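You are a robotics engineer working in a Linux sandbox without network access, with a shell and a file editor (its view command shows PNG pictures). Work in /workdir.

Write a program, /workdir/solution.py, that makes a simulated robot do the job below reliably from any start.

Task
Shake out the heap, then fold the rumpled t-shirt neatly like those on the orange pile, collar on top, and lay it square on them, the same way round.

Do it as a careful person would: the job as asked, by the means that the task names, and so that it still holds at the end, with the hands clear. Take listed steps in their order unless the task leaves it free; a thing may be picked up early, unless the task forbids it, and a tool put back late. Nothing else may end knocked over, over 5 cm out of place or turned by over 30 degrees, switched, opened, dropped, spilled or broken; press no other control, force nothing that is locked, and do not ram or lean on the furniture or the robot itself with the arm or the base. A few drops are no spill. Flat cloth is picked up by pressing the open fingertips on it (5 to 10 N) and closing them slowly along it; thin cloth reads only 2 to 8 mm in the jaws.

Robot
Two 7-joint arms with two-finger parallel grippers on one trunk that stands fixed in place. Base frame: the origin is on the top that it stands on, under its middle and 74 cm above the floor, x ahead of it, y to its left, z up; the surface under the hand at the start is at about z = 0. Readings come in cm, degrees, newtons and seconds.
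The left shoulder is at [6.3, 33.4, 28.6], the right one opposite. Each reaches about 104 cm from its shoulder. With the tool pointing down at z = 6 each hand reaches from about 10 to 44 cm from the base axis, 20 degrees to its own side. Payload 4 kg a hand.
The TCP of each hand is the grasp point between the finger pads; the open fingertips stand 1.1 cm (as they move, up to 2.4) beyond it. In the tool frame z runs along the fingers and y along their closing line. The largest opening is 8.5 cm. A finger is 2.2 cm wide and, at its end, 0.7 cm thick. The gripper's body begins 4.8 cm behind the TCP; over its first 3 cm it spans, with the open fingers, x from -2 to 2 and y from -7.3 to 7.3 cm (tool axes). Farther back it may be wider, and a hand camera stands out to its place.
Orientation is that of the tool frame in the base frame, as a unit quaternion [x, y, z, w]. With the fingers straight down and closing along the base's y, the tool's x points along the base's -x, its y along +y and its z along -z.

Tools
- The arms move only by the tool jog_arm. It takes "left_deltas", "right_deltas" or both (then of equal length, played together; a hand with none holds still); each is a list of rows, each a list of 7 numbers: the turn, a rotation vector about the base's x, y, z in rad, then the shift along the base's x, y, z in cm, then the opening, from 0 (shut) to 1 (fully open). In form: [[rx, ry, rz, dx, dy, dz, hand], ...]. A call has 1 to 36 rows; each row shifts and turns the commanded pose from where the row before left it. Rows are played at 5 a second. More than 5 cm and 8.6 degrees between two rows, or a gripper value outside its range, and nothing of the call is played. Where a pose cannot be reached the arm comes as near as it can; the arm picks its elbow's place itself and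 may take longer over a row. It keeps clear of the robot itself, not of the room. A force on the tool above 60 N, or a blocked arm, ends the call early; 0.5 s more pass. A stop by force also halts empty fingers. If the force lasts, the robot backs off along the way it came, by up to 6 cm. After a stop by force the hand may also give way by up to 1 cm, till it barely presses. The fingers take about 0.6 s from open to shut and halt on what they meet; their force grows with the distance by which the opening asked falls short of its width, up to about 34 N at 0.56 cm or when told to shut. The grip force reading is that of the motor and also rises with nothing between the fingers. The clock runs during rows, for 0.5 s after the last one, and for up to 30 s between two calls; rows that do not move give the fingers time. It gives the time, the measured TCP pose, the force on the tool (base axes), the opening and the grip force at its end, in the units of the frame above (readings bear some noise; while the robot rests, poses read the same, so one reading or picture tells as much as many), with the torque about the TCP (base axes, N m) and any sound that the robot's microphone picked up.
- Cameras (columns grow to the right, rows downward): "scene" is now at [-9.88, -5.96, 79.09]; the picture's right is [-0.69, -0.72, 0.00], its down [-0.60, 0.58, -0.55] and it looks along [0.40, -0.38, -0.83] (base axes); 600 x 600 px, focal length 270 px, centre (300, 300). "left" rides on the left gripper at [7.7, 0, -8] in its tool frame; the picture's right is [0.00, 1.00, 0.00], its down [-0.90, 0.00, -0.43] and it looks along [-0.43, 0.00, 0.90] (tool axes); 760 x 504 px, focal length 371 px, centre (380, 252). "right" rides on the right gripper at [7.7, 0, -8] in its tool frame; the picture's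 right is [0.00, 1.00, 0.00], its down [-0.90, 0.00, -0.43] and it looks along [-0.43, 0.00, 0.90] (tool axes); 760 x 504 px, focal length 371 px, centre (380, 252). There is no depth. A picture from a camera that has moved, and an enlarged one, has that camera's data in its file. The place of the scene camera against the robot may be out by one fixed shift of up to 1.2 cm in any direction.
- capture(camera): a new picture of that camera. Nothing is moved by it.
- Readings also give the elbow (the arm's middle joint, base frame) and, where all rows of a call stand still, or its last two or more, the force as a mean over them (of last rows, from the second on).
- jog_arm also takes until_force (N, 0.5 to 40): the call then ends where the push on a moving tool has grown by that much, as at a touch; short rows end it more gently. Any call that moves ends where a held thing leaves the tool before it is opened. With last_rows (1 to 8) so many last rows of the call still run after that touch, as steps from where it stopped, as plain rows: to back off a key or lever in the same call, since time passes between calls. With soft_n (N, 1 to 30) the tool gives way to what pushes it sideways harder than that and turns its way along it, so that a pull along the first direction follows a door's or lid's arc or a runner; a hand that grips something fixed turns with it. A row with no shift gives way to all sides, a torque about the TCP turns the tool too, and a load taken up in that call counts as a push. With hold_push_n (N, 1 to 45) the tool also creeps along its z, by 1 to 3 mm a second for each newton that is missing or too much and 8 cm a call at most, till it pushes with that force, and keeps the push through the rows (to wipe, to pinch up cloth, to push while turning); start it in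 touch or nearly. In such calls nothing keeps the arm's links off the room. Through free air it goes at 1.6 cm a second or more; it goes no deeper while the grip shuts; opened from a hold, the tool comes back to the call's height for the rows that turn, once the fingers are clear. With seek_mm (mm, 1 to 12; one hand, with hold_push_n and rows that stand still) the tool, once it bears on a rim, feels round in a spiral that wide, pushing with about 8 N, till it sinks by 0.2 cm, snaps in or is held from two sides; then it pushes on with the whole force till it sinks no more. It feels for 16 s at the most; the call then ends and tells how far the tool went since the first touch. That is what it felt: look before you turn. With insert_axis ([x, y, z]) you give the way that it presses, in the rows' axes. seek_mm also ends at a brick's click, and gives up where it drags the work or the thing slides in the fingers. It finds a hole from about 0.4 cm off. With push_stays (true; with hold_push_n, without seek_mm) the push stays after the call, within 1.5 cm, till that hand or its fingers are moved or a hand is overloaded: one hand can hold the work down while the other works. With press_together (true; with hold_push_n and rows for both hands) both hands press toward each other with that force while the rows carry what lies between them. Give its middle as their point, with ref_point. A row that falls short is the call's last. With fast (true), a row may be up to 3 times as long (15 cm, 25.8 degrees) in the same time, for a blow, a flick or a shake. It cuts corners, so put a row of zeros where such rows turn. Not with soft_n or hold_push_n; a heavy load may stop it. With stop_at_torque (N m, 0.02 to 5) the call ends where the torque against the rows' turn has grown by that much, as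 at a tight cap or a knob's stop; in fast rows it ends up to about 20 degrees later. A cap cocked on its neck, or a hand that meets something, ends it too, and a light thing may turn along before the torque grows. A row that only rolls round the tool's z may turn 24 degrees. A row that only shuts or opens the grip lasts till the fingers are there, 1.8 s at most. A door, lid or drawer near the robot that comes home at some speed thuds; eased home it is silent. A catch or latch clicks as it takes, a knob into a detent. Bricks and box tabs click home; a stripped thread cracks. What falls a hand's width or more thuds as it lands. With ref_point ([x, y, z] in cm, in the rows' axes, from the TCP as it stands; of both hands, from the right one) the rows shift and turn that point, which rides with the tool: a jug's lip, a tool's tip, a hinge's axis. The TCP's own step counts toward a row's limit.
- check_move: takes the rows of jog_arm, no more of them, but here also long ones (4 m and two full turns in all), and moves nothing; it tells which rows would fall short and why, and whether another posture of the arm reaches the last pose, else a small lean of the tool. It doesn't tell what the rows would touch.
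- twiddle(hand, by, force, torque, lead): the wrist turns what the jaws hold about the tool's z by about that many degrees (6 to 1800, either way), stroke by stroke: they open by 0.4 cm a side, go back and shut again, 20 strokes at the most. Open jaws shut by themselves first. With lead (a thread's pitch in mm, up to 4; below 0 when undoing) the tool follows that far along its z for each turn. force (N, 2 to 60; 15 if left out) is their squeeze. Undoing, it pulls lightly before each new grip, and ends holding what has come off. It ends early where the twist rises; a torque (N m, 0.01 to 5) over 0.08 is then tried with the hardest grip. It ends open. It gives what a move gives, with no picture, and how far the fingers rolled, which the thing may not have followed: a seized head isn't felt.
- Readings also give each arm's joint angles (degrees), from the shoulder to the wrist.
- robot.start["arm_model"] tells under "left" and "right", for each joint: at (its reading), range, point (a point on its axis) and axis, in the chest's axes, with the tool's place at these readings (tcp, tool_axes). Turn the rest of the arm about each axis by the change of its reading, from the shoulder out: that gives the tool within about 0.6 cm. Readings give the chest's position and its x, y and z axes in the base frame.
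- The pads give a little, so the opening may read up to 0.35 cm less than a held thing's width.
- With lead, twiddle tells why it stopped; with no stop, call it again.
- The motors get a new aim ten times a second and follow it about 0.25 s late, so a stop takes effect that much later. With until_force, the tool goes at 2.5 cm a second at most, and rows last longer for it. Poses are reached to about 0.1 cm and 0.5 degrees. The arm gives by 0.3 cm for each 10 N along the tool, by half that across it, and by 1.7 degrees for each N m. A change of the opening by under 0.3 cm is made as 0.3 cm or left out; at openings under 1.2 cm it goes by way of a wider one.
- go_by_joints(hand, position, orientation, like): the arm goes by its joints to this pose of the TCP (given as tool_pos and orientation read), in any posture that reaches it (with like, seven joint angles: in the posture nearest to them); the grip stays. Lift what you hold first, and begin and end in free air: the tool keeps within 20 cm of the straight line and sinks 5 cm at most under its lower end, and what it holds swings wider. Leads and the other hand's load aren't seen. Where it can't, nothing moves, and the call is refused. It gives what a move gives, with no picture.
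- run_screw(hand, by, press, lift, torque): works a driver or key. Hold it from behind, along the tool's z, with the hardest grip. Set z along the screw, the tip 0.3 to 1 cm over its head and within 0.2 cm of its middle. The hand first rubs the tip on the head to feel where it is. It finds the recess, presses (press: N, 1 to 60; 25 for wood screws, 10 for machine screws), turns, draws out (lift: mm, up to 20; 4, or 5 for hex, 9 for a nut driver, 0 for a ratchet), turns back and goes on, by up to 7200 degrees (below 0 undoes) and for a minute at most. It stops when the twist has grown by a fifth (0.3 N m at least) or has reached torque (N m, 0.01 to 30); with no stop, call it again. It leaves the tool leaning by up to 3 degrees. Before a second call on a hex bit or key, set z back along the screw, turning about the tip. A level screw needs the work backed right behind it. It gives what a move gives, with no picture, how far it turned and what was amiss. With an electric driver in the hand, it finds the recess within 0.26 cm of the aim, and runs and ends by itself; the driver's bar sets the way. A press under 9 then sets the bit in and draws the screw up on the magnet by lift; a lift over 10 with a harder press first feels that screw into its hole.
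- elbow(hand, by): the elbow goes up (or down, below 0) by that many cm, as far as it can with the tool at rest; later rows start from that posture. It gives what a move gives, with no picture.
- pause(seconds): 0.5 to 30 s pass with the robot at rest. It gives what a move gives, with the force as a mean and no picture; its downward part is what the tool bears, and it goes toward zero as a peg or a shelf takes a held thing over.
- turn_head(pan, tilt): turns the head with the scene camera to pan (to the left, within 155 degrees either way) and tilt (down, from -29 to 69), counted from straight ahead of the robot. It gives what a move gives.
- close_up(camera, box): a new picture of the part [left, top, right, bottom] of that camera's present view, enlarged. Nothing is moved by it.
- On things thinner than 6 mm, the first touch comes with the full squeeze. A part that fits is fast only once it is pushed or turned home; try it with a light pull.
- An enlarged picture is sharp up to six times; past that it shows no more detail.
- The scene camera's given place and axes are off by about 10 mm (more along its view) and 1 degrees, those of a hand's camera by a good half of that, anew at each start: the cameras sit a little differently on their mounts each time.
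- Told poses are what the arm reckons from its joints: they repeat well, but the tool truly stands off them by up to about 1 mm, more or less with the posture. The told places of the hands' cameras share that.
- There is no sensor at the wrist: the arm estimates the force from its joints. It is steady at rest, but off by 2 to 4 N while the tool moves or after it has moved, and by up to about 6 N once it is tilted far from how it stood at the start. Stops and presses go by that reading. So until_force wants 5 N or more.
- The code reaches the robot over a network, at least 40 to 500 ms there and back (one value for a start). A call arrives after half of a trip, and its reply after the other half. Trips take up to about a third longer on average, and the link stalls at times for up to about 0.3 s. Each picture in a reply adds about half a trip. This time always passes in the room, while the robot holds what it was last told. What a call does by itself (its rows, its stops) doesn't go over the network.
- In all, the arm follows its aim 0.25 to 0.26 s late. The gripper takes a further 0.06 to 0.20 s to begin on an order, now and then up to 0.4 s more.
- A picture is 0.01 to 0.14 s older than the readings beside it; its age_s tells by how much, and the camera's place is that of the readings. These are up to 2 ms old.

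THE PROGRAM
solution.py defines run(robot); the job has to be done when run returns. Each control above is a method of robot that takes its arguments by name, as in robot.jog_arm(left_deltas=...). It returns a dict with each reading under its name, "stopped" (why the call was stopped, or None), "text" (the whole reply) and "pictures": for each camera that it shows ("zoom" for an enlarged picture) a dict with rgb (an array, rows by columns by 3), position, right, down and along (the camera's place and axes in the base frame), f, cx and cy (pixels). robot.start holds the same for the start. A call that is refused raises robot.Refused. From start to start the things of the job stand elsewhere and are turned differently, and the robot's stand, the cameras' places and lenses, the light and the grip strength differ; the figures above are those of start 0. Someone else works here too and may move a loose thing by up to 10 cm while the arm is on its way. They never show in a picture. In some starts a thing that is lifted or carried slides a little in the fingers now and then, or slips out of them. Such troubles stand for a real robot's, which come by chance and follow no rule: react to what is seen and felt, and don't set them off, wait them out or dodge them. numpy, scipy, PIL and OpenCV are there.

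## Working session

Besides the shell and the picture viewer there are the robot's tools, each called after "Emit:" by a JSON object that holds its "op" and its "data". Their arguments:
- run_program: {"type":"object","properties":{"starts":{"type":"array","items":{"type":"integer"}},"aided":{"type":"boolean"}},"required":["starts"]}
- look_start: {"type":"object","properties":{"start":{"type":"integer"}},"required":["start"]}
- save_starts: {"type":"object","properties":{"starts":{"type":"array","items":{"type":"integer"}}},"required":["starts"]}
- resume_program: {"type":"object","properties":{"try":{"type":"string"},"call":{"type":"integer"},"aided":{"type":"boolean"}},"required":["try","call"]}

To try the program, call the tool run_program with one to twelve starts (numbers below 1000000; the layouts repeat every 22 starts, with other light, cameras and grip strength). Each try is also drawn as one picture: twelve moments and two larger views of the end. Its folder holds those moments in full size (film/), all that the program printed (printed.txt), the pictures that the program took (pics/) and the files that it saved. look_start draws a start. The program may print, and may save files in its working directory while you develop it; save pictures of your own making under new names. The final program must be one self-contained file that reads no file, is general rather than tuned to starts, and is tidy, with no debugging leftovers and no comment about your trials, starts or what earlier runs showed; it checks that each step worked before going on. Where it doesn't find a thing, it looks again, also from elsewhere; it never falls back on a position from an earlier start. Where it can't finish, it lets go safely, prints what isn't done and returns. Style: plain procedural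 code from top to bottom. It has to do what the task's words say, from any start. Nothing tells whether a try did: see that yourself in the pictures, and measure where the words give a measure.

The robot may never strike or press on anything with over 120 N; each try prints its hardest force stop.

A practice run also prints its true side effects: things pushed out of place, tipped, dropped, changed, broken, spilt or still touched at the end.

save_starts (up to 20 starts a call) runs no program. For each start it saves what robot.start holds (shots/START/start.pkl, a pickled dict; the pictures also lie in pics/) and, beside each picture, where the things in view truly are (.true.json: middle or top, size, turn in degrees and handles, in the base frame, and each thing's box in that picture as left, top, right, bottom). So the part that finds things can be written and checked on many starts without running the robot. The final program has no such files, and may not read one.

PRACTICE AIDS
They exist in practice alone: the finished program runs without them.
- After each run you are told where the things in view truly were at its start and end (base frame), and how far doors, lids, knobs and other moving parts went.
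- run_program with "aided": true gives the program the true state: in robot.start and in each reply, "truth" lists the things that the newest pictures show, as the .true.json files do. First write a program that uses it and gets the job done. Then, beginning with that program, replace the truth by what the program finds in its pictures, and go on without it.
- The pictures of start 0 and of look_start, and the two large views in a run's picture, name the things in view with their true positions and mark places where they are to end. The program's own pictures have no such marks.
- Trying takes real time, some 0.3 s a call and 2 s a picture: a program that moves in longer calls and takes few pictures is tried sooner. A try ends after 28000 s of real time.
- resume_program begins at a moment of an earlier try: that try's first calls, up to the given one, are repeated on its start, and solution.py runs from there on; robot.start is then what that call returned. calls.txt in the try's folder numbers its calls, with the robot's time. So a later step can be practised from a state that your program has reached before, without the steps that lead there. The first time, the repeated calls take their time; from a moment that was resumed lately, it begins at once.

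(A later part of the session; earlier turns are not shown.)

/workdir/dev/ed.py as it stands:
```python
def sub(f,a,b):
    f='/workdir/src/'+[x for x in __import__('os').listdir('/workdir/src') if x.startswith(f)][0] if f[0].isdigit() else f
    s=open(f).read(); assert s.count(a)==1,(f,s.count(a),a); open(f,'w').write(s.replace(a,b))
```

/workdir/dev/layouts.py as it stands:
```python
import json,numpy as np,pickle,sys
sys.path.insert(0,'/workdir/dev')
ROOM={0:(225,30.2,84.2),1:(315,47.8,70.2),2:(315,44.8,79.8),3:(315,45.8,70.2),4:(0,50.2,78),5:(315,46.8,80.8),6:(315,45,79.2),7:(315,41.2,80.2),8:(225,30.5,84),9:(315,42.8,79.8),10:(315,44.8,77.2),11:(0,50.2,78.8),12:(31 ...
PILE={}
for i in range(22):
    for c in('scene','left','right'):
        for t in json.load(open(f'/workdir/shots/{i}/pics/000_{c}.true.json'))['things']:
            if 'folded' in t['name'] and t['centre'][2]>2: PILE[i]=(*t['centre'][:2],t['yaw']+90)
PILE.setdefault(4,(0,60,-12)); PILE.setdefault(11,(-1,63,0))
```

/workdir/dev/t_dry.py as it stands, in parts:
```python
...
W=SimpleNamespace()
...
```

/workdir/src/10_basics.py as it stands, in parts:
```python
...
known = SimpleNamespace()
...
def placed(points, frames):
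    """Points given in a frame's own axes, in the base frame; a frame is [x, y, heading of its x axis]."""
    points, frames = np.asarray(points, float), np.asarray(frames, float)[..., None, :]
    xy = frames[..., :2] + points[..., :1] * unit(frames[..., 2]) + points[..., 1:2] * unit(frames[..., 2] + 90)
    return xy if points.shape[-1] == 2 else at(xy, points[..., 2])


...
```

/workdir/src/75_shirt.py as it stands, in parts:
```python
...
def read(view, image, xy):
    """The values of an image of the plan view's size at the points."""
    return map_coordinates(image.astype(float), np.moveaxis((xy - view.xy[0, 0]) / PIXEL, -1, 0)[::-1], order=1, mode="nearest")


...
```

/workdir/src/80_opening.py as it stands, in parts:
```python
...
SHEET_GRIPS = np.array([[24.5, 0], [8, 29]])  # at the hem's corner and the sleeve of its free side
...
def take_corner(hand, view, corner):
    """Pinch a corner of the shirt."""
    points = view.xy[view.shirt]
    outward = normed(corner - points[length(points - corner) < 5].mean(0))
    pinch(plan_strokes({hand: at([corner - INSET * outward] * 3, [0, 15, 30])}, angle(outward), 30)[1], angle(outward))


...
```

```bash
cd /workdir; cat src/85_folding.py src/99_run.py dev/e7.py dev/devtools.py dev/mk.sh
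```

```text
# ---------------------------------------------------------------- the folds and their places
# The shirt is folded face down: one side, then the other. That strip is hung by its shoulders and folded in half
# onto the pile. A pair of paths has the hem's before the sleeve's, or that toward the shirt's +x before the other.

SIDE_SPAN = length(SIDE_GRIPS[1] - SIDE_GRIPS[0])
SHOULDER_GRIPS = np.array([[HALF_WIDTH - END_INSET, 42.5], [END_INSET - HALF_WIDTH, 42.5]])
STRIP = np.array([[HALF_WIDTH, 0], [HALF_WIDTH, SHIRT_LENGTH], [-HALF_WIDTH, SHIRT_LENGTH], [-HALF_WIDTH, 0]])
ONCE_FOLDED = np.vstack([STRIP[:2], HALF_OUTLINE[-2::-1] * [-1, 1]])
SLANT = 0.12


def joined(*parts):
    """One pair of paths from pairs of points and pairs of paths."""
    return np.concatenate([np.reshape(part, (2, -1, 3)) for part in parts], 1)


def over(starts, creases, height):
    """The paths on which held cloth goes from the starts to their mirror images beyond the creases."""
    out = (starts - creases)[:, None]
    rise = length(out) * [0.55, 0.72, 0.52, 0] + [1.5, 1.5, 1.5, height]
    return at(creases[:, None] + out * np.array([[0.65], [0], [-0.65], [-1]]), rise)


def first_fold_points(side, span=SIDE_SPAN):
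    """The paths that lay down the shirt which hangs by one side, and fold that side over along side * x."""
    crease = np.array([[-31.5, 43], [-31, 38.5], [-22, 32], [-7.5, 19], [0.3, 9.3]] + [[HALF_WIDTH, 1.5]] * 4)
    flap = np.array([[0, 1]] * 4 + [[0.45, 0.89], [0.87, 0.5], [0, 0.8], [-0.7, 0.55], [-1, 0]])
    behind, pair = HALF_WIDTH - crease[:, 0], []
    for x, y in SIDE_GRIPS:
        across, up = (crease + (x - HALF_WIDTH + 0.6) * flap).T
        pair.append(np.c_[side * across, y + SLANT * behind, up + SLANT * (20 - y) * np.minimum(behind / 15, 1)])
    middle = np.mean(pair, 0)
    return middle + normed(pair - middle) * (span - np.linspace(0, 1.5, len(flap)))[:, None] / 2


def open_grips(side):
    """Where the open side is held, when the other one is folded along side * x."""
    return SIDE_GRIPS * [-side, 1]


def second_fold_points(side, grips):
    return joined(at(grips, 0), over(grips, np.c_[[-side * (HALF_WIDTH + 0.4)] * 2, grips[:, 1]], 1.8))


def stacking_points(grips=SHOULDER_GRIPS, size=SHIRT_LENGTH):
    """The paths, in the pile's frame, that lay the hem of the hanging strip on the pile, and the upper half over it."""
    half, pair = known.pile_size[0] / 2 + 0.4, []
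    hem = size - 3 * half - 1.1
    for x, y in grips:
        upper = 2 * half - (size - y) - 1
        way = [(hem + 1.5, y + 4), (hem + 1.5, y + 1), (hem - 2.5, y - 3), (-half - 0.5, y - hem - half + 0.5)]
        way += [(1 - half + upper * out, 1 + upper * up) for out, up in ((0.38, 0.88), (0.76, 0.6), (0.95, 0.25), (1, 0.05))]
        pair.append([[along, x * 1.04, known.pile_top + z] for along, z in way])
    return np.array(pair)


def pinch_cost(pair, first_hand, frame, outward, slack):
    """The planned cost of a pair of paths in the frame, which start with a pinch."""
    return plan_strokes(in_hands(pair, first_hand, frame), frame[2] + outward, slack)[0]


@remembered
def stacking_hand():
    """The hand that takes the folded shirt's +x side to the pile."""
    return min(HANDS, key=lambda hand: pinch_cost(stacking_points()[:, [-1, 3, 1]], hand, known.pile, 0, 0))


@remembered
def first_fold_places(side, hem_hand, next_hand=None):
    """(cost, frame) of the best places for the first fold, and for all that follows or for next_hand to take the other hem."""
    steps = [(first_fold_points(side)[:, [-1, 5, 3, 1]], hem_hand, 0, 0)]
    if next_hand:
        steps += [(joined(at(open_grips(side), 0), at(open_grips(side), 5)), next_hand, 90 + 90 * side, 30)]
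    else:
        steps += [(second_fold_points(side, open_grips(side))[:, [0, 2, -1]], hem_hand, 90 + 90 * side, 30),
                  (joined(at(SHOULDER_GRIPS, 0), at(SHOULDER_GRIPS, 10)), stacking_hand(), 90, 15)]

    def reach(frames):
        cramped = np.maximum(5 - table_room(placed(SIDE_CORNERS * [-side, 1], frames)), 0) ** 2
        return sum(rough_cost(pair, hand, frames) for pair, hand, *_ in steps) + cramped.sum(-1)

    places = [(cost + sum(pinch_cost(pair, hand, frame, *how) - rough_cost(pair, hand, frame) for pair, hand, *how in steps), frame)
              for cost, frame in best_frames(ONCE_FOLDED * [side, 1], reach, 6 if next_hand else 10, 4, 4)]
    places = sorted(places, key=lambda place: place[0])[:3]
    log('places',side,hem_hand,next_hand,[(round(c),f.round().tolist()) for c,f in places])
    return places


def laying_options(side, hem_hand):
    """(cost, frame, way, whether folding goes on from there) for laying down the shirt that hangs by that side.

    Where the room does not let the folding go on, it is laid so that its other side can be taken.
    """
    best = {(s, h): first_fold_places(s, h)[0][0] for s in (1, -1) for h in HANDS}
    next_hand = min(best, key=best.get)[1]
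    changing = 25 + min(best[-side, next_hand], min(best.values()) + 80)
    options = [(cost, frame, side, True) for cost, frame in first_fold_places(side, hem_hand)]
    if options[0][0] > changing + 30:
        options += [(cost + changing, frame, way, False) for way in (1, -1)
                    for cost, frame in first_fold_places(way, hem_hand, next_hand)]
    return sorted(options, key=lambda option: option[0])[:3]


def hold_cost(hem_hand):
    """What it adds to the cost of folding, if the hem is taken in this hand rather than in the other one."""
    costs = {h: np.mean([laying_options(side, h)[0][0] for side in (1, -1)]) for h in HANDS}
    return 0.6 * (costs[hem_hand] - min(costs.values()))


def showing_points(hem_hand, near):
    """Points from which the shirt hangs by one side, with its face or its back toward the scene camera."""
    points = np.c_[[0, 0], SIDE_GRIPS[:, 1] - 19, SIDE_GRIPS[:, 0] + 31][:, None]

    def reach(frames):
        sight = frames[:, :2] - known.scene["position"][:2]
        return (rough_cost(points, hem_hand, frames) + 20 * (1 - abs((normed(sight) * unit(frames[:, 2])).sum(1)))
                + 0.1 * abs(length(sight) - 50) + 0.03 * length(frames[:, :2] - near))

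    return in_hands(points, hem_hand, best_frames([[-4, -20], [4, -20], [4, 26], [-4, 26]], reach)[0][1])


# ---------------------------------------------------------------- folding

def take_side(sides):
    """Hang the shirt by the hem's corner and the sleeve of one of the sides. Gives the hem's hand, or None if it cannot."""
    extra = {h: hold_cost(h) for h in HANDS}
    options = [(pair_cost(**by_hand(at(grips, 0)[:, None], h)), by_hand(at(grips, 0), h), outward, h)
               for grips, outward in sides for h in HANDS]

    def plans():
        for rough, starts, outward, hand in sorted(options, key=lambda option: option[0] + extra[option[3]]):
            if rough < 130:
                cost, paths = plan_carry(starts, showing_points(hand, starts[hand][:2]), outward, 30)
                if path_clearance({h: opened(path[[0, 0]], outward) for h, path in paths.items()}) > 0.3:
                    yield cost + extra[hand], paths, outward, hand

    plan = cheapest(plans(), 60)
    log('take side',[round(o[0]) for o in options],plan[0])
    if plan[0] > 150:
        return None
    _, paths, outward, hem_hand = plan
    pinch(paths, outward)
    carry(paths)
    return hem_hand


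def fold_first_side(hem_hand):
    """Lay the hanging shirt down and fold the held side over. Gives its frame and side, and whether folding can go on."""
    span = min(stretch(42) - 1, SIDE_SPAN + 1.5)
    if span < 31:
        raise Failed("the hands do not hold one side of the shirt")
    apart = fingertips("left") - fingertips("right")
    follow({h: [changed(known.pose[h], sign * (span - length(apart)) / 2 * normed(apart))] for h, sign in SIGNS.items()})
    shake(HANDS, 1)
    settle(HANDS)
    starts = {h: fingertips(h) for h in HANDS}
    side = facing_side(starts[hem_hand], starts[OTHER[hem_hand]])

    def plans():
        for rough, frame, way, last in laying_options(side, hem_hand):
            cost, paths = plan_carry(starts, in_hands(first_fold_points(way, span), hem_hand, frame), slack=30)
            yield rough + 0.5 * cost, paths, frame, way, last

    cost, paths, frame, way, last = cheapest(plans(), laying_options(side, hem_hand)[0][0] + 25)
    log('first fold',way,hem_hand,round(cost),frame,'span',span,'side',side,last)
    known.shirt = placed([[-5 * way, 23]], frame)[0]
    paths = carry(paths)
    settle(HANDS)
    snap('zhang')
    follow({h: path[1:6] for h, path in paths.items()}, 3.5)
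    follow({h: path[6:] for h, path in paths.items()}, 2.5)
    release(HANDS, -3.5 * way * unit(frame[2]))
    return frame, way, last


def take_open_side(frame, side):
    """Hang the once folded shirt by its other side. Gives the hem's hand."""
    frame, grips = open_side(find_shirt(), frame, side)
    hem_hand = take_side([(placed(grips, frame), frame[2] + 90 + 90 * side)])
    if hem_hand is None:
        raise Failed("the shirt's open side is out of reach")
    return hem_hand


def fold_second_side(frame, side):
    """Fold the open side over, so that the strip is as wide as the pile. Gives the strip's frame."""
    frame, grips = open_side(find_shirt(), frame, side)
    points, outward = second_fold_points(side, grips), frame[2] + 90 + 90 * side
    hands = sorted(HANDS, key=lambda hand: rough_cost(points, hand, frame))
    cost, paths = cheapest((plan_strokes(in_hands(points, hand, frame), outward, 30) for hand in hands), 40)
    log('second fold',side,round(cost),frame,grips.tolist())
    pinch(paths, outward)
    known.shirt = placed([[0, 23]], frame)[0]
    follow({h: path[1:] for h, path in paths.items()}, 2.5)
    release(HANDS, 3.5 * side * unit(frame[2]))
    return frame


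def find_pile_again():
    """Look whether the pile has been moved."""
    likeness, frame = find_face(look_down(known.pile, 44, known.pile_top).pic, known.pile_top)
    log('! pile',round(likeness,2),within(frame[:2],known.pile),frame[2]-known.pile[2])
    if likeness < 0.7:
        raise Failed("the pile's top does not lie free")
    known.pile = frame


def stack(frame):
    """Lift the strip by its shoulders and fold it in half onto the pile."""
    frame, size, grips = measure_strip(find_shirt(), frame)
    find_pile_again()
    hang_and_stack(frame, size, grips, 0)


def hang_and_stack(frame, size, grips, z):
    starts = by_hand(placed(at(grips, z), frame), stacking_hand())
    cost, paths = plan_carry(starts, in_hands(stacking_points(grips, size), stacking_hand(), known.pile), frame[2] + 90, 15)
    log('stack',round(cost))
    pinch(paths, frame[2] + 90, thickness=0.3)
    paths = carry(paths, 4.0)
    settle(HANDS)
    snap('over',30)
    follow({h: path[1:4] for h, path in paths.items()}, 3.0)
    snap('half',22)
    follow({h: path[4:] for h, path in paths.items()}, 3.0)
    known.shirt = known.pile[:2]
    snap('down',22)
    release(HANDS, 3.5 * unit(known.pile[2]))


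def check_stack():
    v=look_down(known.pile[:2],44,known.pile_top+1.2); dbg(v,'endclose',lines=[placed(np.array([[1,1],[1,-1],[-1,-1],[-1,1]])*known.pile_size/2,known.pile)])
    log('FRAME endclose',known.pile)
    likeness,f=find_face(v.pic,v.z); log('! done',round(likeness,2),within(f[:2],known.pile),f[2]-known.pile[2]); log('TRUTH',DEV.truth)


# ---------------------------------------------------------------- the job

def retried(step, *arguments):
    """Do a step, and again with a new look if the fingers missed the cloth."""
    for _ in range(2):
        try:
            return step(*arguments)
        except Missed as why:
            if not all(known.pose[h][6] for h in HANDS):
                raise
            print(f"Trying again: {why}.")
            log('FAILED',why,[f.name for f in _tb.extract_tb(_sys.exc_info()[2])][1:])
    return step(*arguments)


def hang_by_side():
    """Shake the shirt out until one side lies free, and hang it by that. Gives the hem's hand."""
    for _ in range(10):
        view = find_shirt()
        if known.held is None:
            dev_gate()
            loosen(known.shirt)
        else:
            hem_hand = area(view.shirt) > 700 and take_side(free_sides(view))
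            if hem_hand:
                return hem_hand
            dev_gate()
            shake_out(take_far_corner(view, OTHER[spread_places()[0][3]]))
    raise Failed("the shirt did not come open")


def fold_and_stack():
    frame, side, ready = fold_first_side(retried(hang_by_side))
    for _ in range(3):
        if not ready:
            frame, side, ready = fold_first_side(retried(take_open_side, frame, side))
    if not ready:
        raise Failed("the shirt does not lie so that it can be folded")
    frame = retried(fold_second_side, frame, side)
    retried(stack, frame)
    check_stack()


def run(robot):
    begin(robot)
    shots = survey()
    map_reach()
    known.shirt, known.held = find_pile_and_heap([pic for _, pic in shots]), None
    for _ in range(8):
        try:
            fold_and_stack()
            return
        except Failed as why:
            print(f"Starting over: {why}.")
            log('FAILED',why,[f.name for f in _tb.extract_tb(_sys.exc_info()[2])][1:])
            let_go()
    print("Not done: the shirt does not lie neatly folded on the pile.")
WALL,GATE=4900,2750
def dev_gate():
    if _time.time()-DEV.t0>GATE: raise OutOfTime()
def packet_way(ys,size):
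    h=known.pile_size[0]/2+0.4; L=size-3.3
    way=(h+1,L+4),(h+1,L+1.2),(h-1.5,L-2.5),(h-0.57*L,0.52*L),(h-0.86*L,5),(h-L,2.0)
    return np.array([[[x,y,known.pile_top+z] for x,z in way] for y in ys])
def move_packet(starts,ends,outward,onward,thick,turn=None):
    cost,paths=plan_carry(starts,ends,outward,15,turn); log('! move',round(cost))
    pinch(paths,outward,3.8,thick); paths=carry(paths,3.5); settle(list(paths)); snap('over',26)
    follow({h:p[1:] for h,p in paths.items()},2.5); snap('down',22); release(list(paths),onward*unit(known.pile[2]))
def halved(frame,size,grips,mode):
    crease=size-24.0
    g=grips if mode=='S' else np.c_[grips[:,0],[INSET]*2]; out=frame[2]+(90 if mode=='S' else -90)
    points=joined(at(g,0),over(g,np.c_[g[:,0]*0.98,[crease]*2],2.5))
    cost,paths=cheapest((plan_strokes(in_hands(points,h,frame),out,15) for h in HANDS),20); log('! halve',mode,round(cost))
    pinch(paths,out,thickness=0.3); follow({h:p[1:] for h,p in paths.items()},3.0); release(HANDS,-3.5*unit(out))
    known.shirt=placed([[0,12 if mode=='S' else 35]],frame)[0]
    view=shirt_view(look_down(known.shirt,50,1.0)); p=within(view.xy[view.shirt],frame)
    log('FRAME packet',np.r_[placed([[0,-23 if mode=='S' else 0]],frame)[0],frame[2]]); dbg(view,'packet',view.shirt)
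    s=1 if mode in'SO' else -1; xs=grips[:,0]; end=s*reach_along(p*[1,s],xs); log('! packet',np.ptp(p,axis=0),end)
    starts=by_hand(placed(at(np.c_[xs,end-s*3.5],0),frame),stacking_hand()); L=np.ptp(p[:,1])
    if mode=='O':
        way=(-L/2-1,L+1),(-L/2,L-4.5),(-1.5,11),(5,5),(L/2-4.8,2.2); ends=np.array([[[x,y,known.pile_top+z] for x,z in way] for y in xs])
    else: ends=packet_way(xs,L)
    move_packet(starts,in_hands(ends,stacking_hand(),known.pile),frame[2]+90*s,3.5 if mode=='O' else -3.0,0.55)
def on_pile():
    c=within(np.array(DEV.shirt['corners']),known.pile); return c.min(0),c.max(0)
def again(mode):
    lo,hi=on_pile(); log('! again',mode,lo,hi); z=known.pile_top; mid=(lo[1]+hi[1])/2; ys=np.array([8.3,-8.3])
    if mode=='T':
        starts=by_hand(placed(at(np.c_[[min(hi[0],13)-4.5]*2,mid+ys],z+0.3),known.pile),stacking_hand())
        cost,paths=plan_carry(starts,in_hands(stacking_points(),stacking_hand(),known.pile),known.pile[2],15); log('stack',round(cost))
        pinch(paths,known.pile[2],thickness=0.3); paths=carry(paths,4.0); settle(HANDS); snap('over',30)
        follow({h:p[1:] for h,p in paths.items()},3.0); snap('down',22); release(HANDS,3.5*unit(known.pile[2])); return
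    if mode=='1': ys=ys[:1]*0
    hand=stacking_hand() if mode=='2' else min(HANDS,key=lambda h:length(known.shoulder[h][:2]-known.pile[:2]))
    starts=by_hand(placed(at(np.c_[0*ys+lo[0]+3.5,mid+ys],z),known.pile),hand)
    move_packet(starts,in_hands(packet_way(ys,23.8),hand,known.pile),known.pile[2]+180,-3.0,0.4,0.0)
def stack(frame):
    frame,size,grips=measure_strip(find_shirt(),frame); find_pile_again()
    mode=CHAIN[0]; log('! mode',mode)
    hang_and_stack(frame,size,grips,0) if mode=='T' else halved(frame,size,grips,mode)
    for mode in CHAIN[1:]:
        check_stack()
        try: again(mode)
        except Failed as why: log('! again failed',why); release([h for h in HANDS if not known.pose[h][6]])
_run=run
def run(robot):
    global CHAIN
    CHAIN=VARIANT.get(start_no()%22,'T2T'); log('! chain',CHAIN)
    try: _run(Logged(robot))
    except OutOfTime: log('! out of wall time')
    except Exception: log(_tb.format_exc()); print(_tb.format_exc()[-300:])
VARIANT={1:'T1T',2:'T2T',3:'T1T',5:'T2T',7:'T2T',9:'T1T',17:'T2T',20:'T1T',0:'S1T',8:'VT',14:'OT',18:'T2T'}
# practice-only wrapper: logs calls and the true state
import time as _time, pickle as _pickle, os as _os, traceback as _tb
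np.set_printoptions(precision=1,suppress=True,linewidth=220)
DEV=SimpleNamespace(f=open('log.txt','a'),t0=_time.time(),n=0,shirt=None,truth=None,k=0)
def log(*a): print(*a,file=DEV.f,flush=True)
def _note(r):
    if r.get('truth'):
        DEV.truth=r['truth']
        for t in r['truth']:
            if 'club' in t['name']: DEV.shirt=t
def own(i): return np.array(DEV.shirt['own_corners'][i])
def save_state():
    d={k:v for k,v in vars(known).items() if k not in('robot',)}
    _pickle.dump(d,open(f'state_{DEV.n}.pkl','wb')); log('## state saved at call',DEV.n)
def load_state(robot,path):
    vars(known).update(_pickle.load(open(path,'rb'))); known.robot=robot; DEV.n=int(path.split('_')[-1][:-4])
def keep(name,img):
    DEV.k+=1; cv2.imwrite(f'dbg_{DEV.n:03d}_{name}.png',np.ascontiguousarray(img[...,::-1]) if img.ndim==3 else img)
class Logged:
    def __init__(s,r): s.r=r; s.start=r.start; s.Refused=r.Refused; _note(r.start)
    def __getattr__(s,name):
        def f(**k):
            if _time.time()-DEV.t0>WALL: raise OutOfTime()
            t=_time.time(); r=getattr(s.r,name)(**k); _note(r); DEV.n+=1
            if 'left_tool_pos' in r:
                with open('calls.pkl','ab') as fh: _pickle.dump((name,k,{a:b for a,b in r.items() if a not in('pictures','truth')}),fh)
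            if 'left_tool_pos' in r:
                extra=[l[:230] for l in r['text'].split('\n') if not l.startswith(('left_','right_','chest','head','time','left joints','right joints','stop'))]
                rows=len(k.get('left_deltas',k.get('right_deltas',[])))
                o=' '.join(f"{h[0].upper()}{np.array(r[h+'_tool_pos'])} y{known.pose[h][3]:.0f} l{known.pose[h][4]:.0f},{known.pose[h][5]:.0f} w{r[h+'_width']} F{np.array(r[h+'_force'])}" for h in HANDS if h+'_deltas' in k or not rows)
                log(f"[{DEV.n} {name}{rows} t={r['time']} wall={_time.time()-t:.0f}/{_time.time()-DEV.t0:.0f}]",o,r['stopped'] or '',extra or '')
                for h in HANDS:
                    e=length(arm_shape(h,known.pose[h])[0][0][-4]-r[h+'_elbow'])
                    if e>10 and h+'_deltas' in k: log('      ELBOW',h,'off by',round(e),r[h+'_joint angles'])
                if DEV.shirt and DEV.shirt!=getattr(DEV,'last',None): DEV.last=t=DEV.shirt; log('      own',t['own_corners'],'neck',t['neck'],'open',t['lies_open'],'top',t['top_z'])
            else: log(f'[{DEV.n} {name} {k if name!="check_move" else r["text"]}]')
            return r
        return f
def dbg(view,name,blob=None,pts=(),lines=()):
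    im=view.rgb.copy(); im[~view.seen]//=2; labels=[]
    px=lambda p: tuple(np.round((np.asarray(p)[:2]-view.xy[0,0])/PIXEL).astype(int).tolist())
    if blob is not None: cv2.drawContours(im,cv2.findContours(blob.astype(np.uint8),cv2.RETR_EXTERNAL,cv2.CHAIN_APPROX_NONE)[0],-1,(255,255,0),1)
    for l in lines: cv2.polylines(im,[np.array([px(p) for p in l])],True,(0,255,0),1)
    for p in pts: cv2.circle(im,px(p),2,(0,255,0),-1)
    if DEV.shirt:
        for i,c in enumerate(DEV.shirt['own_corners']+[DEV.shirt['neck']]): cv2.circle(im,px(c),2,(0,0,255),-1); labels.append(('0123N'[i],px(c)))
    im=np.ascontiguousarray(np.rot90(im[::-1],1)); n=len(im)
    for t,(u,v) in labels: cv2.putText(im,t,(n-1-v,n-1-u),0,0.4,(0,255,255),1)
    keep(name,im)
    _pickle.dump((dict(view.pic),view.xy[len(view.xy)//2,len(view.xy)//2],len(view.xy)*PIXEL,view.z,DEV.shirt,{k:getattr(known,k,None) for k in('room','pile','pile_size','pile_top','pose','shoulder')}),open(f'view_{DEV.n:03d}_{name}.pkl','wb'))
def snap(name,r=38):
    m=np.mean([fingertips(h) for h in HANDS if not known.pose[h][6]],0); m[2]=max(m[2]-18,m[2]/2)
    keep(name,take_picture('scene',m+r*np.array([known.scene['right'],-known.scene['right']]))['rgb'])
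def start_no(): return int(_os.getcwd().split('start')[-1].split('_')[0])
def guarded(f):
    def g(robot):
        try: f(robot)
        except Exception: log(_tb.format_exc()); print(_tb.format_exc()[-300:])
    return g
#!/bin/bash
# practice build: sources + logging + an experiment
cd /workdir; cat src/*.py dev/devtools.py $1 > solution.py; python3 -m py_compile solution.py && echo built; date
```

```bash
cd /workdir; sed -i '1i import sys as _sys\nclass OutOfTime(BaseException): pass' dev/e7.py; bash dev/mk.sh dev/e7.py; cat dev/t_dry.py; cat dev/ed.py
```

```text
built
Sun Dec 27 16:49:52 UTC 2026
import os,sys; sys.path.insert(0,'/workdir/dev')
exec(open('/workdir/solution.py').read().replace("open('log.txt','a')","open('/dev/null','a')")); exec(open('/workdir/dev/fakebot.py').read())
from layouts import *
import json,time
V=os.environ.get('V')
def short(a):
    k=a[0]
    return f'spread {a[4]:.0f}' if k=='spread' else f'take {a[2]:.0f}' if k=='take side' else f'Z{a[1]}{a[2][0]} {a[3]} {a[4].round()} {a[-1]}' if k=='first fold' else f'B {a[2]}' if k=='second fold' else ' '.join(map(str,a))
def low():
    if b.low[0]<0.3: print('LOW',b.low[0],b.low[1],b.low[2][:3],end=' | ')
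    if b.short: print('SHORT',b.short,end=' | ')
    b.low=(9,None); b.short=0
snap=dbg=save_state=lambda *a,**k:None
def take_tip(hand,expected):
    travel({hand:viewing_poses(hand,at(expected,0),38,{})[0]}); way=angle(expected-fingertips(OTHER[hand])[:2])
    pinch(plan_strokes({hand: at([expected] * 3, [0, 15, 30])}, way, 30)[1],way)
def watch(middle,size,z): stand_back(at(middle,z),0.4*size)
take_picture=scene_picture=measure_pile=lambda *a:None
plan_view=lambda *a:SimpleNamespace(pic=None)
W=SimpleNamespace()
def take_far_corner(view,hand):
    if W.n>3: raise SystemError('no side')
    take_corner(hand,view,known.shirt+[10,0]); return hand
def shirt_view(v):
    low(); W.n+=1
    if W.n>14: raise SystemError('loop')
    xy=square(known.shirt,90); poly=placed(W.poly,W.frame)
    m=cv2.fillPoly(np.zeros(xy.shape[:2],np.uint8),[np.round((poly-xy[0,0])/PIXEL).astype(np.int32)],1)>0
    return SimpleNamespace(xy=xy,shirt=m,seen=m|True,rim=xy[m&(signed_distance(~m)<1.5*PIXEL)])
def log(*a):
    k=a[0]
    if k=='FAILED':
        W.n+=1; W.fails+=1
        if W.fails>int(os.environ.get('F',1)): print(*a); raise SystemError('failed')
    if k=='spread': W.frame,W.side=a[2],a[3]; W.hem=SIGNS[spread_places()[0][3]]*(1 if MODE<2 else -1); W.poly=SHEET*[W.hem,W.side]
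    if k=='first fold': W.frame=a[4]; W.poly=ONCE_FOLDED*[a[1],1]; W.held=a[8]
    if k=='second fold': W.poly=STRIP
    if k=='! halve': W.poly=np.array([[10.6,22.5],[10.6,46.5],[-10.6,46.5],[-10.6,22.5]])-[0,23*(a[1]=='S')]
    if k in('places','places spread'):
        if V: print(*a)
    elif k in('! halve','! move','! again failed') or not str(k).startswith(('[','  ','stretch','trail','!','PINCH','FRAME','shirt area')): print(short(a),end=' | ')
def free_sides(view):
    yield placed(SHEET_GRIPS*[W.hem,W.side],W.frame),W.frame[2]+angle(np.array([31*W.hem,18*W.side]))
def find_face(pic,z): return 1,known.pile
def on_pile(): return np.array([-12,-10.5]),np.array([12,10.5])
def facing_side(h,s): return -W.held
def check_stack(): low(); print('DONE',end=' ')
def survey():
    known.room=np.array(ROOM[i%22],float); known.pile=np.array(PILE[i],float); known.pile_size=np.array([23,21.]); known.pile_top=4.1
    known.scene={k:np.array(v) for k,v in b.start['pictures']['scene'].items()}
    if i==4: known.pile=np.array([0.1,54.8,-22])
    if abs(wrap(known.pile[2]-known.room[0]))>90: known.pile[2]+=180
    return []
def find_pile_and_heap(p):
    travel({h:viewing_poses(h,at([35,15*SIGNS[h]],0),42,{})[0] for h in HANDS[:1]})
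    W.frame=np.r_[[np.array(t['centre'][:2]) for t in json.load(open(f'/workdir/shots/{i}/pics/000_scene.true.json'))['things'] if 'club' in t['name']][0],0]
    W.poly=10*unit(np.arange(0,360,30)); return W.frame[:2]
def disk(name):
    f0=globals()[name].__wrapped__
    def f(*a):
        p=f'/tmp/cache/{i}_{name}_{"_".join(map(str,a))}.pkl'
        if not os.path.exists(p): pickle.dump(f0(*a),open(p,'wb'))
        return pickle.load(open(p,'rb'))
    globals()[name]=f
os.makedirs('/tmp/cache',exist_ok=True)
_travel=travel
def travel(*o):
    try: _travel(*o)
    except Failed:
        pickle.dump(({k:v for k,v in vars(known).items() if k!='robot'},o),open(f'/tmp/stuck{i}.pkl','wb')); raise
for n in('first_fold_places','spread_places'): disk(n)
for a in sys.argv[1:]:
    i,MODE=map(int,a.split('.')); W.n=W.fails=0; W.held=1 if MODE%2==0 else -1
    for f in list(globals().values()):
        if hasattr(f,'cache_clear'): f.cache_clear()
    CHAIN=VARIANT.get(i,'T'); b=Bot(i); t=time.time(); print(a,end=': ')
    try: _run(b)
    except Exception: print('    EXC',_tb.format_exc().strip().split('\n')[-1],[(f.name,f.lineno) for f in _tb.extract_tb(sys.exc_info()[2])][-3:])
    print('cpu',round(time.time()-t,1),'sim',b.r['time'],'resets',b.resets,flush=True)
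def sub(f,a,b):
    f='/workdir/src/'+[x for x in __import__('os').listdir('/workdir/src') if x.startswith(f)][0] if f[0].isdigit() else f
    s=open(f).read(); assert s.count(a)==1,(f,s.count(a),a); open(f,'w').write(s.replace(a,b))
```

```bash
cd /workdir; time T=1 python dev/t_dry.py 2.1 2>&1 | tail -40 | cut -c1-260
```

```text
2.1: 
    ['travel', '<genexpr>', 'went'] 8 l[  39.   19.   33. -142.   -7.   -7.    8.] j[-31. -64.  91.  82.] c7.4
    ['travel', '<genexpr>', 'went'] 8 l[ 40.  33.  36. -80.   0.  -0.   4.] j[-43. -48.  92.  84.] c9 r[ 32. -11.  36. 120.   0.   0.   4.] j[38. -2. 93. 83.] c7.3
    ['travel', '<genexpr>', 'went'] 7 l[ 57.  15.  20. -30.   9.  -5.   4.] j[ -2. -33.  87.  54.] c5.7
    ['hang_by_side', 'loosen', 'take_heap'] 4 l[ 57.  15.   9. -30.   9.  -5.   0.] j[  1. -28.  95.  39.] c5.7
    ['travel', '<genexpr>', 'went'] 1 r[ 32. -11.  36. 120.   0.   0.   4.] j[38. -2. 93. 83.] c7.3
    ['loosen', 'trail', 'follow'] 2 l[ 57.  14.  18. -30.   9.  -5.   0.] j[ -1. -33.  88.  53.] c5.3
    ['loosen', 'trail', 'follow'] 6 l[ 55.   9.  45. -30.   9.  -5.   0.] j[ 11. -35.  46.  98.] c2.9
    ['trail', 'shake', 'follow'] 4 l[ 55.   9.  45. -30.   9.  -5.   0.] j[ 11. -36.  46.  98.] c2.9
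    ['loosen', 'trail', 'follow'] 12 l[ 18.  15.   7. -30.  -7.   7.   0.] j[ 29. -32. 137.  31.] c3.3
    ['hang_by_side', 'loosen', 'release'] 5 l[ 19.  14.  14. -30.  -7.   7.   4.] j[ 18. -43. 130.  47.] c3.3
    ['travel', '<genexpr>', 'went'] 7 l[ 36.  38.  22. -70.  -0.   0.   4.] j[-43. -36. 118.  56.] c4.5 r[ 32. -11.  36. 120.   0.   0.   4.] j[38. -2. 93. 83.] c7.3
    ['travel', '<genexpr>', 'went'] 2 l[ 34.  43.  22. -60.  -0.   0.   4.] j[-48. -31. 118.  56.] c8.0 r[ 32. -11.  36. 120.   0.   0.   4.] j[38. -2. 93. 83.] c7.3
    ['travel', '<genexpr>', 'went'] 10 r[62. 14. 10. 60.  3.  9.  4.] j[40.  8. 39. 71.] c1.9
    ['take_far_corner', 'take_corner', 'pinch'] 1 r[64. 14.  8. 60.  3.  9.  4.] j[39.  8. 33. 72.] c0.5Starting over: an arm would come too near something.
FAILED an arm would come too near something ['fold_and_stack', 'retried', 'hang_by_side', 'take_far_corner', 'take_corner', 'pinch', 'play', 'safe_rows'] | 
    ['travel', '<genexpr>', 'went'] 11 l[ 34.  43.  22. -60.  -0.   0.   4.] j[-48. -31. 118.  56.] c8.0 r[ 32. -11.  36.  40.   0.   0.   4.] j[53. 15. 93. 83.] c1.1    EXC SystemError: no side [('retried', 1759), ('hang_by_side', 1780), ('take_far_corner', 2
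cpu 5.4 sim 25.1 resets 0
real	0m6.396s
user	0m6.467s
sys	0m0.120s
```

```bash
cd /workdir; python - <<'E'
exec(open('dev/ed.py').read())
sub('dev/t_dry.py','''def take_far_corner(view,hand):
    if W.n>3: raise SystemError('no side')
    take_corner(hand,view,known.shirt+[10,0]); return hand
''','''_tfc=take_far_corner
def take_far_corner(view,hand):
    if W.n>5: raise SystemError('no side')
    return _tfc(view,hand)
''')
sub('dev/t_dry.py',"    if k=='spread': W.frame","    if k=='trail frame': W.frame=a[1]; W.poly=np.array([[-1,0],[4,-6],[38,-7],[42,0],[38,7],[4,6]]); W.sheet=False\n    if k=='spread': W.sheet=True; W.frame")
sub('dev/t_dry.py',"    yield placed(SHEET_GRIPS","    if W.sheet: yield placed(SHEET_GRIPS")
sub('dev/t_dry.py',"W.n=W.fails=0;","W.n=W.fails=0; W.sheet=False;")
E
cat dev/layouts.py | head -30; cat dev/fakebot.py
```

```text
import json,numpy as np,pickle,sys
sys.path.insert(0,'/workdir/dev')
ROOM={0:(225,30.2,84.2),1:(315,47.8,70.2),2:(315,44.8,79.8),3:(315,45.8,70.2),4:(0,50.2,78),5:(315,46.8,80.8),6:(315,45,79.2),7:(315,41.2,80.2),8:(225,30.5,84),9:(315,42.8,79.8),10:(315,44.8,77.2),11:(0,50.2,78.8),12:(315,45.8,70.2),13:(315,44.8,79.8),14:(225,30.2,84.2),15:(315,44.2,78.8),16:(315,44.8,79.8),17:(315,45.2,75.2),18:(225,30,84.2),19:(315,45.2,79.8),20:(315,45,80.2),21:(315,45.2,79.2)}
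PILE={}
for i in range(22):
    for c in('scene','left','right'):
        for t in json.load(open(f'/workdir/shots/{i}/pics/000_{c}.true.json'))['things']:
            if 'folded' in t['name'] and t['centre'][2]>2: PILE[i]=(*t['centre'][:2],t['yaw']+90)
PILE.setdefault(4,(0,60,-12)); PILE.setdefault(11,(-1,63,0))
# kinematic stand-in for catching plain bugs before a real try (exec'd after solution.py)
import pickle
class Bot:
    Refused=RuntimeError
    def __init__(s,i):
        s.start=pickle.load(open(f'/workdir/shots/{i}/start.pkl','rb')); s.r={k:v for k,v in s.start.items() if k!='pictures'}; s.low=(9,None); s.resets=s.short=0
    def jog_arm(s,**k):
        r=s.r=dict(s.r); r['stopped']=None; r['text']=''
        n=len(k.get('left_deltas',k.get('right_deltas',[]))); assert 0<n<=36
        cs={h:9 for h in HANDS}
        for i in range(n):
            P={}
            for h in HANDS:
                if h+'_deltas' in k:
                    row=k[h+'_deltas'][i]; lim=3 if k.get('fast') else 1
                    assert np.linalg.norm(row[3:6])<=5*lim and np.degrees(np.linalg.norm(row[:3]))<=8.6*lim,row
                    r[h+'_tool_pos']=list(np.add(r[h+'_tool_pos'],row[3:6])); r[h+'_orientation']=list((Rotation.from_rotvec(row[:3])*Rotation.from_quat(r[h+'_orientation'])).as_quat()); r[h+'_width']=max(row[6]*8.5,0.25)
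                P[h]=poses_of(r[h+'_tool_pos'],Rotation.from_quat(r[h+'_orientation']),r[h+'_width'])[0]
                j=np.array([r[h+'_joint angles']])
                for _ in range(3): j=stepped(h,j,P[h])
                r[h+'_joint angles']=list(j[0])
                off=np.linalg.norm(chain(h,j)[2][0]-P[h][:3])
                if off>1.5 and h+'_deltas' in k: s.short=max(s.short,round(off,1))
            for h in HANDS:
                c=clearance(h,P[h],arm_shape(OTHER[h],P[OTHER[h]],np.array(r[OTHER[h]+'_joint angles']))[0],np.array(r[h+'_joint angles']))[0]
                cs[h]=min(cs[h],round(c,1))
                if c<s.low[0] and h+'_deltas' in k: s.low=(round(c,1),h,P[h].round(),np.round(r[h+'_joint angles']))
        r['time']=round(r['time']+0.5+0.2*n,1)
        if os.environ.get('T'): print('\n   ',[f.name for f in _tb.extract_stack()][-5:-2],n,*[f'{h[0]}{P[h].round()} j{np.round(r[h+"_joint angles"])[[0,2,3,5]]} c{cs[h]}' for h in HANDS if h+'_deltas' in k],end='')
        return r
    def go_by_joints(s,hand,position,orientation,like):
        s.r=dict(s.r); s.r[hand+'_joint angles']=like; s.r['time']+=2; s.resets+=1; return s.r
    def elbow(s,hand,by):
        s.r=dict(s.r); j=np.array([s.r[hand+'_joint angles']]); s.r['time']+=1.5; s.resets+=1
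        for _ in range(12):
            j[0,2]-=np.sign(j[0,2])*min(max(abs(j[0,2])-20,0),6); j=stepped(hand,j,known.pose[hand],np.arange(7)!=2)
        s.r[hand+'_joint angles']=list(j[0]); return s.r
```

```bash
cd /workdir; (python dev/t_dry.py 1.0 2.1 3.0 5.1 7.0 9.1 > /tmp/a.txt 2>&1 & python dev/t_dry.py 17.0 20.1 0.0 8.1 14.0 18.1 > /tmp/b.txt 2>&1; wait); cat /tmp/a.txt /tmp/b.txt | cut -c1-900
```

```text
1.0: spread 60 | take 12 | Z-1l 68 [ 60.  17. 120.] True | B 9 | stack 41 | DONE ! move 3 | DONE stack 56 | DONE cpu 24.1 sim 184.1 resets 2
2.1: spread 168 | spread 95 | spread 114 | LOW 0.1 right [ 39. -21.   4.] | take 11 | Z1l 126 [ 31.  49. 180.] True | B 11 | stack 41 | DONE ! move 322 | ! again failed no clear way for the hands | DONE stack 27 | DONE cpu 24.3 sim 169.0 resets 4
3.0: spread 197 | spread 25 | take 66 | Z-1r 159 [ 50. -13.  40.] True | B 39 | stack 155 | LOW 0.1 right [15. 17.  3.] | DONE ! move 3 | DONE stack 51 | ! again failed no clear way for the hands | DONE cpu 23.1 sim 165.7 resets 2
5.1: spread 20 | take 21 | Z1r 82 [62.  5. 60.] True | B 8 | stack 48 | DONE ! move 908 | ! again failed no clear way for the hands | DONE stack 40 | LOW 0.1 right [39. 35. 15.] | DONE cpu 17.8 sim 170.4 resets 6
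7.0: spread 25 | LOW 0.2 right [10.  9. 32.] | take 45 | Z-1r 218 [48. -7. 40.] True | B 43 | stack 77 | Starting over: an arm would come too near something.
FAILED an arm would come too near something ['fold_and_stack', 'retried', 'stack', 'hang_and_stack', 'release', 'play', 'safe_rows'] | LOW 0.1 right [45. 29. 12.] | take 51 | Z1r 222 [53. -3. 40.] True | B 13 | stack 409 | LOW -2.1 left [30. 37.  6.] | DONE ! move 58 | LOW 0.0 right [25. 42.  7.] | DONE stack 41 | DONE cpu 30.5 sim 294.2 resets 19
9.1: spread 352 | spread 223 | spread 38 | take 27 | Z1l 139 [ 29.  55. 180.] True | B 7 | stack 52 | DONE ! move 1 | DONE stack 25 | LOW -0.1 right [38. 24. 15.] | DONE cpu 23.8 sim 191.2 resets 5
17.0: spread 178 | spread 58 | take 16 | Z-1l 88 [ 60.  21. 120.] True | B 10 | stack 59 | DONE ! move 680 | ! again failed no clear way for the hands | DONE stack 29 | LOW -0.0 right [34. 21. 15.] | DONE cpu 21.9 sim 171.6 resets 5
20.1: spread 21 | take 11 | Z1r 105 [61.  2. 50.] True | B 9 | stack 71 | LOW -0.2 left [32. 38.  6.] | DONE ! move 0 | DONE stack 34 | ! again failed no clear way for the hands | DONE cpu 18.0 sim 161.1 resets 4
0.0: spread 29 | take 24 | Z-1r 74 [ 16. -26. 330.] True | B 6 | ! halve S 12 | ! move 15 | DONE ! move 3 | DONE stack 24 | DONE cpu 22.1 sim 190.7 resets 1
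8.1: spread 26 | take 23 | Z1r 251 [ 58. -50.  20.] True | B 10 | ! halve V 1597 | Trying again: no clear way for the hands.
FAILED no clear way for the hands ['stack', 'halved', 'pinch', 'approach', 'travel', 'travel'] | Starting over: the strip has no straight sides.
FAILED the strip has no straight sides ['fold_and_stack', 'retried', 'stack', 'measure_strip']
    EXC SystemError: failed [('<module>', 79), ('run', 1807), ('log', 35)]
cpu 16.2 sim 126.6 resets 2
14.0: spread 18 | take 59 | Z-1l 294 [  5.  -1. 270.] True | B 21 | ! halve O 363 | Trying again: no clear way for the hands.
FAILED no clear way for the hands ['stack', 'halved', 'pinch', 'approach', 'travel', 'travel'] | ! halve O 13 | ! move 29 | DONE stack 26 | DONE cpu 37.2 sim 179.9 resets 3
18.1: spread 29 | take 23 | Z1r 89 [ 16. -22. 300.] True | B 8 | stack 25 | DONE ! move 7 | DONE stack 20 | DONE cpu 23.5 sim 183.7 resets 4
```

```bash
cd /workdir; cat dev/t_pl.py; time python dev/t_pl.py view/pl.png 7 3 8 14 | cut -c1-250
```

```text
# t_pl.py LAYOUTS: table maps with the cached places
exec(open('/workdir/dev/t_map.py').read().split("\nif __name__")[0])
import os
def disk(name):
    f0=globals()[name].__wrapped__
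    def f(*a):
        p=f'/tmp/cache/{I}_{name}_{"_".join(map(str,a))}.pkl'
        if not os.path.exists(p): pickle.dump(f0(*a),open(p,'wb'))
        return pickle.load(open(p,'rb'))
    globals()[name]=f
for n in('first_fold_places','spread_places'): disk(n)
ims=[]
for I in map(int,sys.argv[2:]):
    for f in list(globals().values()):
        if hasattr(f,'cache_clear'): f.cache_clear()
    t=time.time(); setup(I); known.pile_size=np.array([23,21.])
    if abs(wrap(known.pile[2]-known.room[0]))>90: known.pile[2]+=180
    im=canvas(); draw(im,placed([[0,0],[12,0]],known.pile),(0,0,0))
    c,f,side,h=spread_places()[0]; draw(im,placed(SHEET*[SIGNS[h],side],f),(0,255,255))
    o={(s,h):laying_options(s,h)[0] for s in(1,-1) for h in HANDS}
    k=min(o,key=lambda k:o[k][0]); draw(im,placed(ONCE_FOLDED*[k[0],1],o[k][1]))
    print(I,' '.join(f"{s}{h[0]}:{v[0]:.0f}{'' if v[3] else '*'}" for (s,h),v in o.items()),'spread',[(round(c),f.round().tolist(),s,h[0]) for c,f,s,h in spread_places()[:2]],round(time.time()-t))
    ims.append(im)
mont(ims,sys.argv[1],3,520,sys.argv[2:])
7 1l:129 1r:135 -1l:97 -1r:196 spread [(47, [52.0, 4.0, 40.0], 1, 'r'), (52, [56.0, 8.0, 40.0], 1, 'r')] 0
3 1l:87 1r:75 -1l:53 -1r:136 spread [(31, [47.0, 3.0, 70.0], 1, 'l'), (37, [52.0, 0.0, 40.0], 1, 'r')] 0
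8 1l:160 1r:70 -1l:123 -1r:53 spread [(17, [21.0, -11.0, 120.0], -1, 'r'), (22, [19.0, -15.0, 110.0], -1, 'l')] 0
14 1l:166 1r:115 -1l:180 -1r:85 spread [(27, [19.0, -15.0, 110.0], -1, 'l'), (29, [20.0, -11.0, 120.0], -1, 'l')] 4
real	0m5.821s
user	0m5.756s
sys	0m0.253s
```

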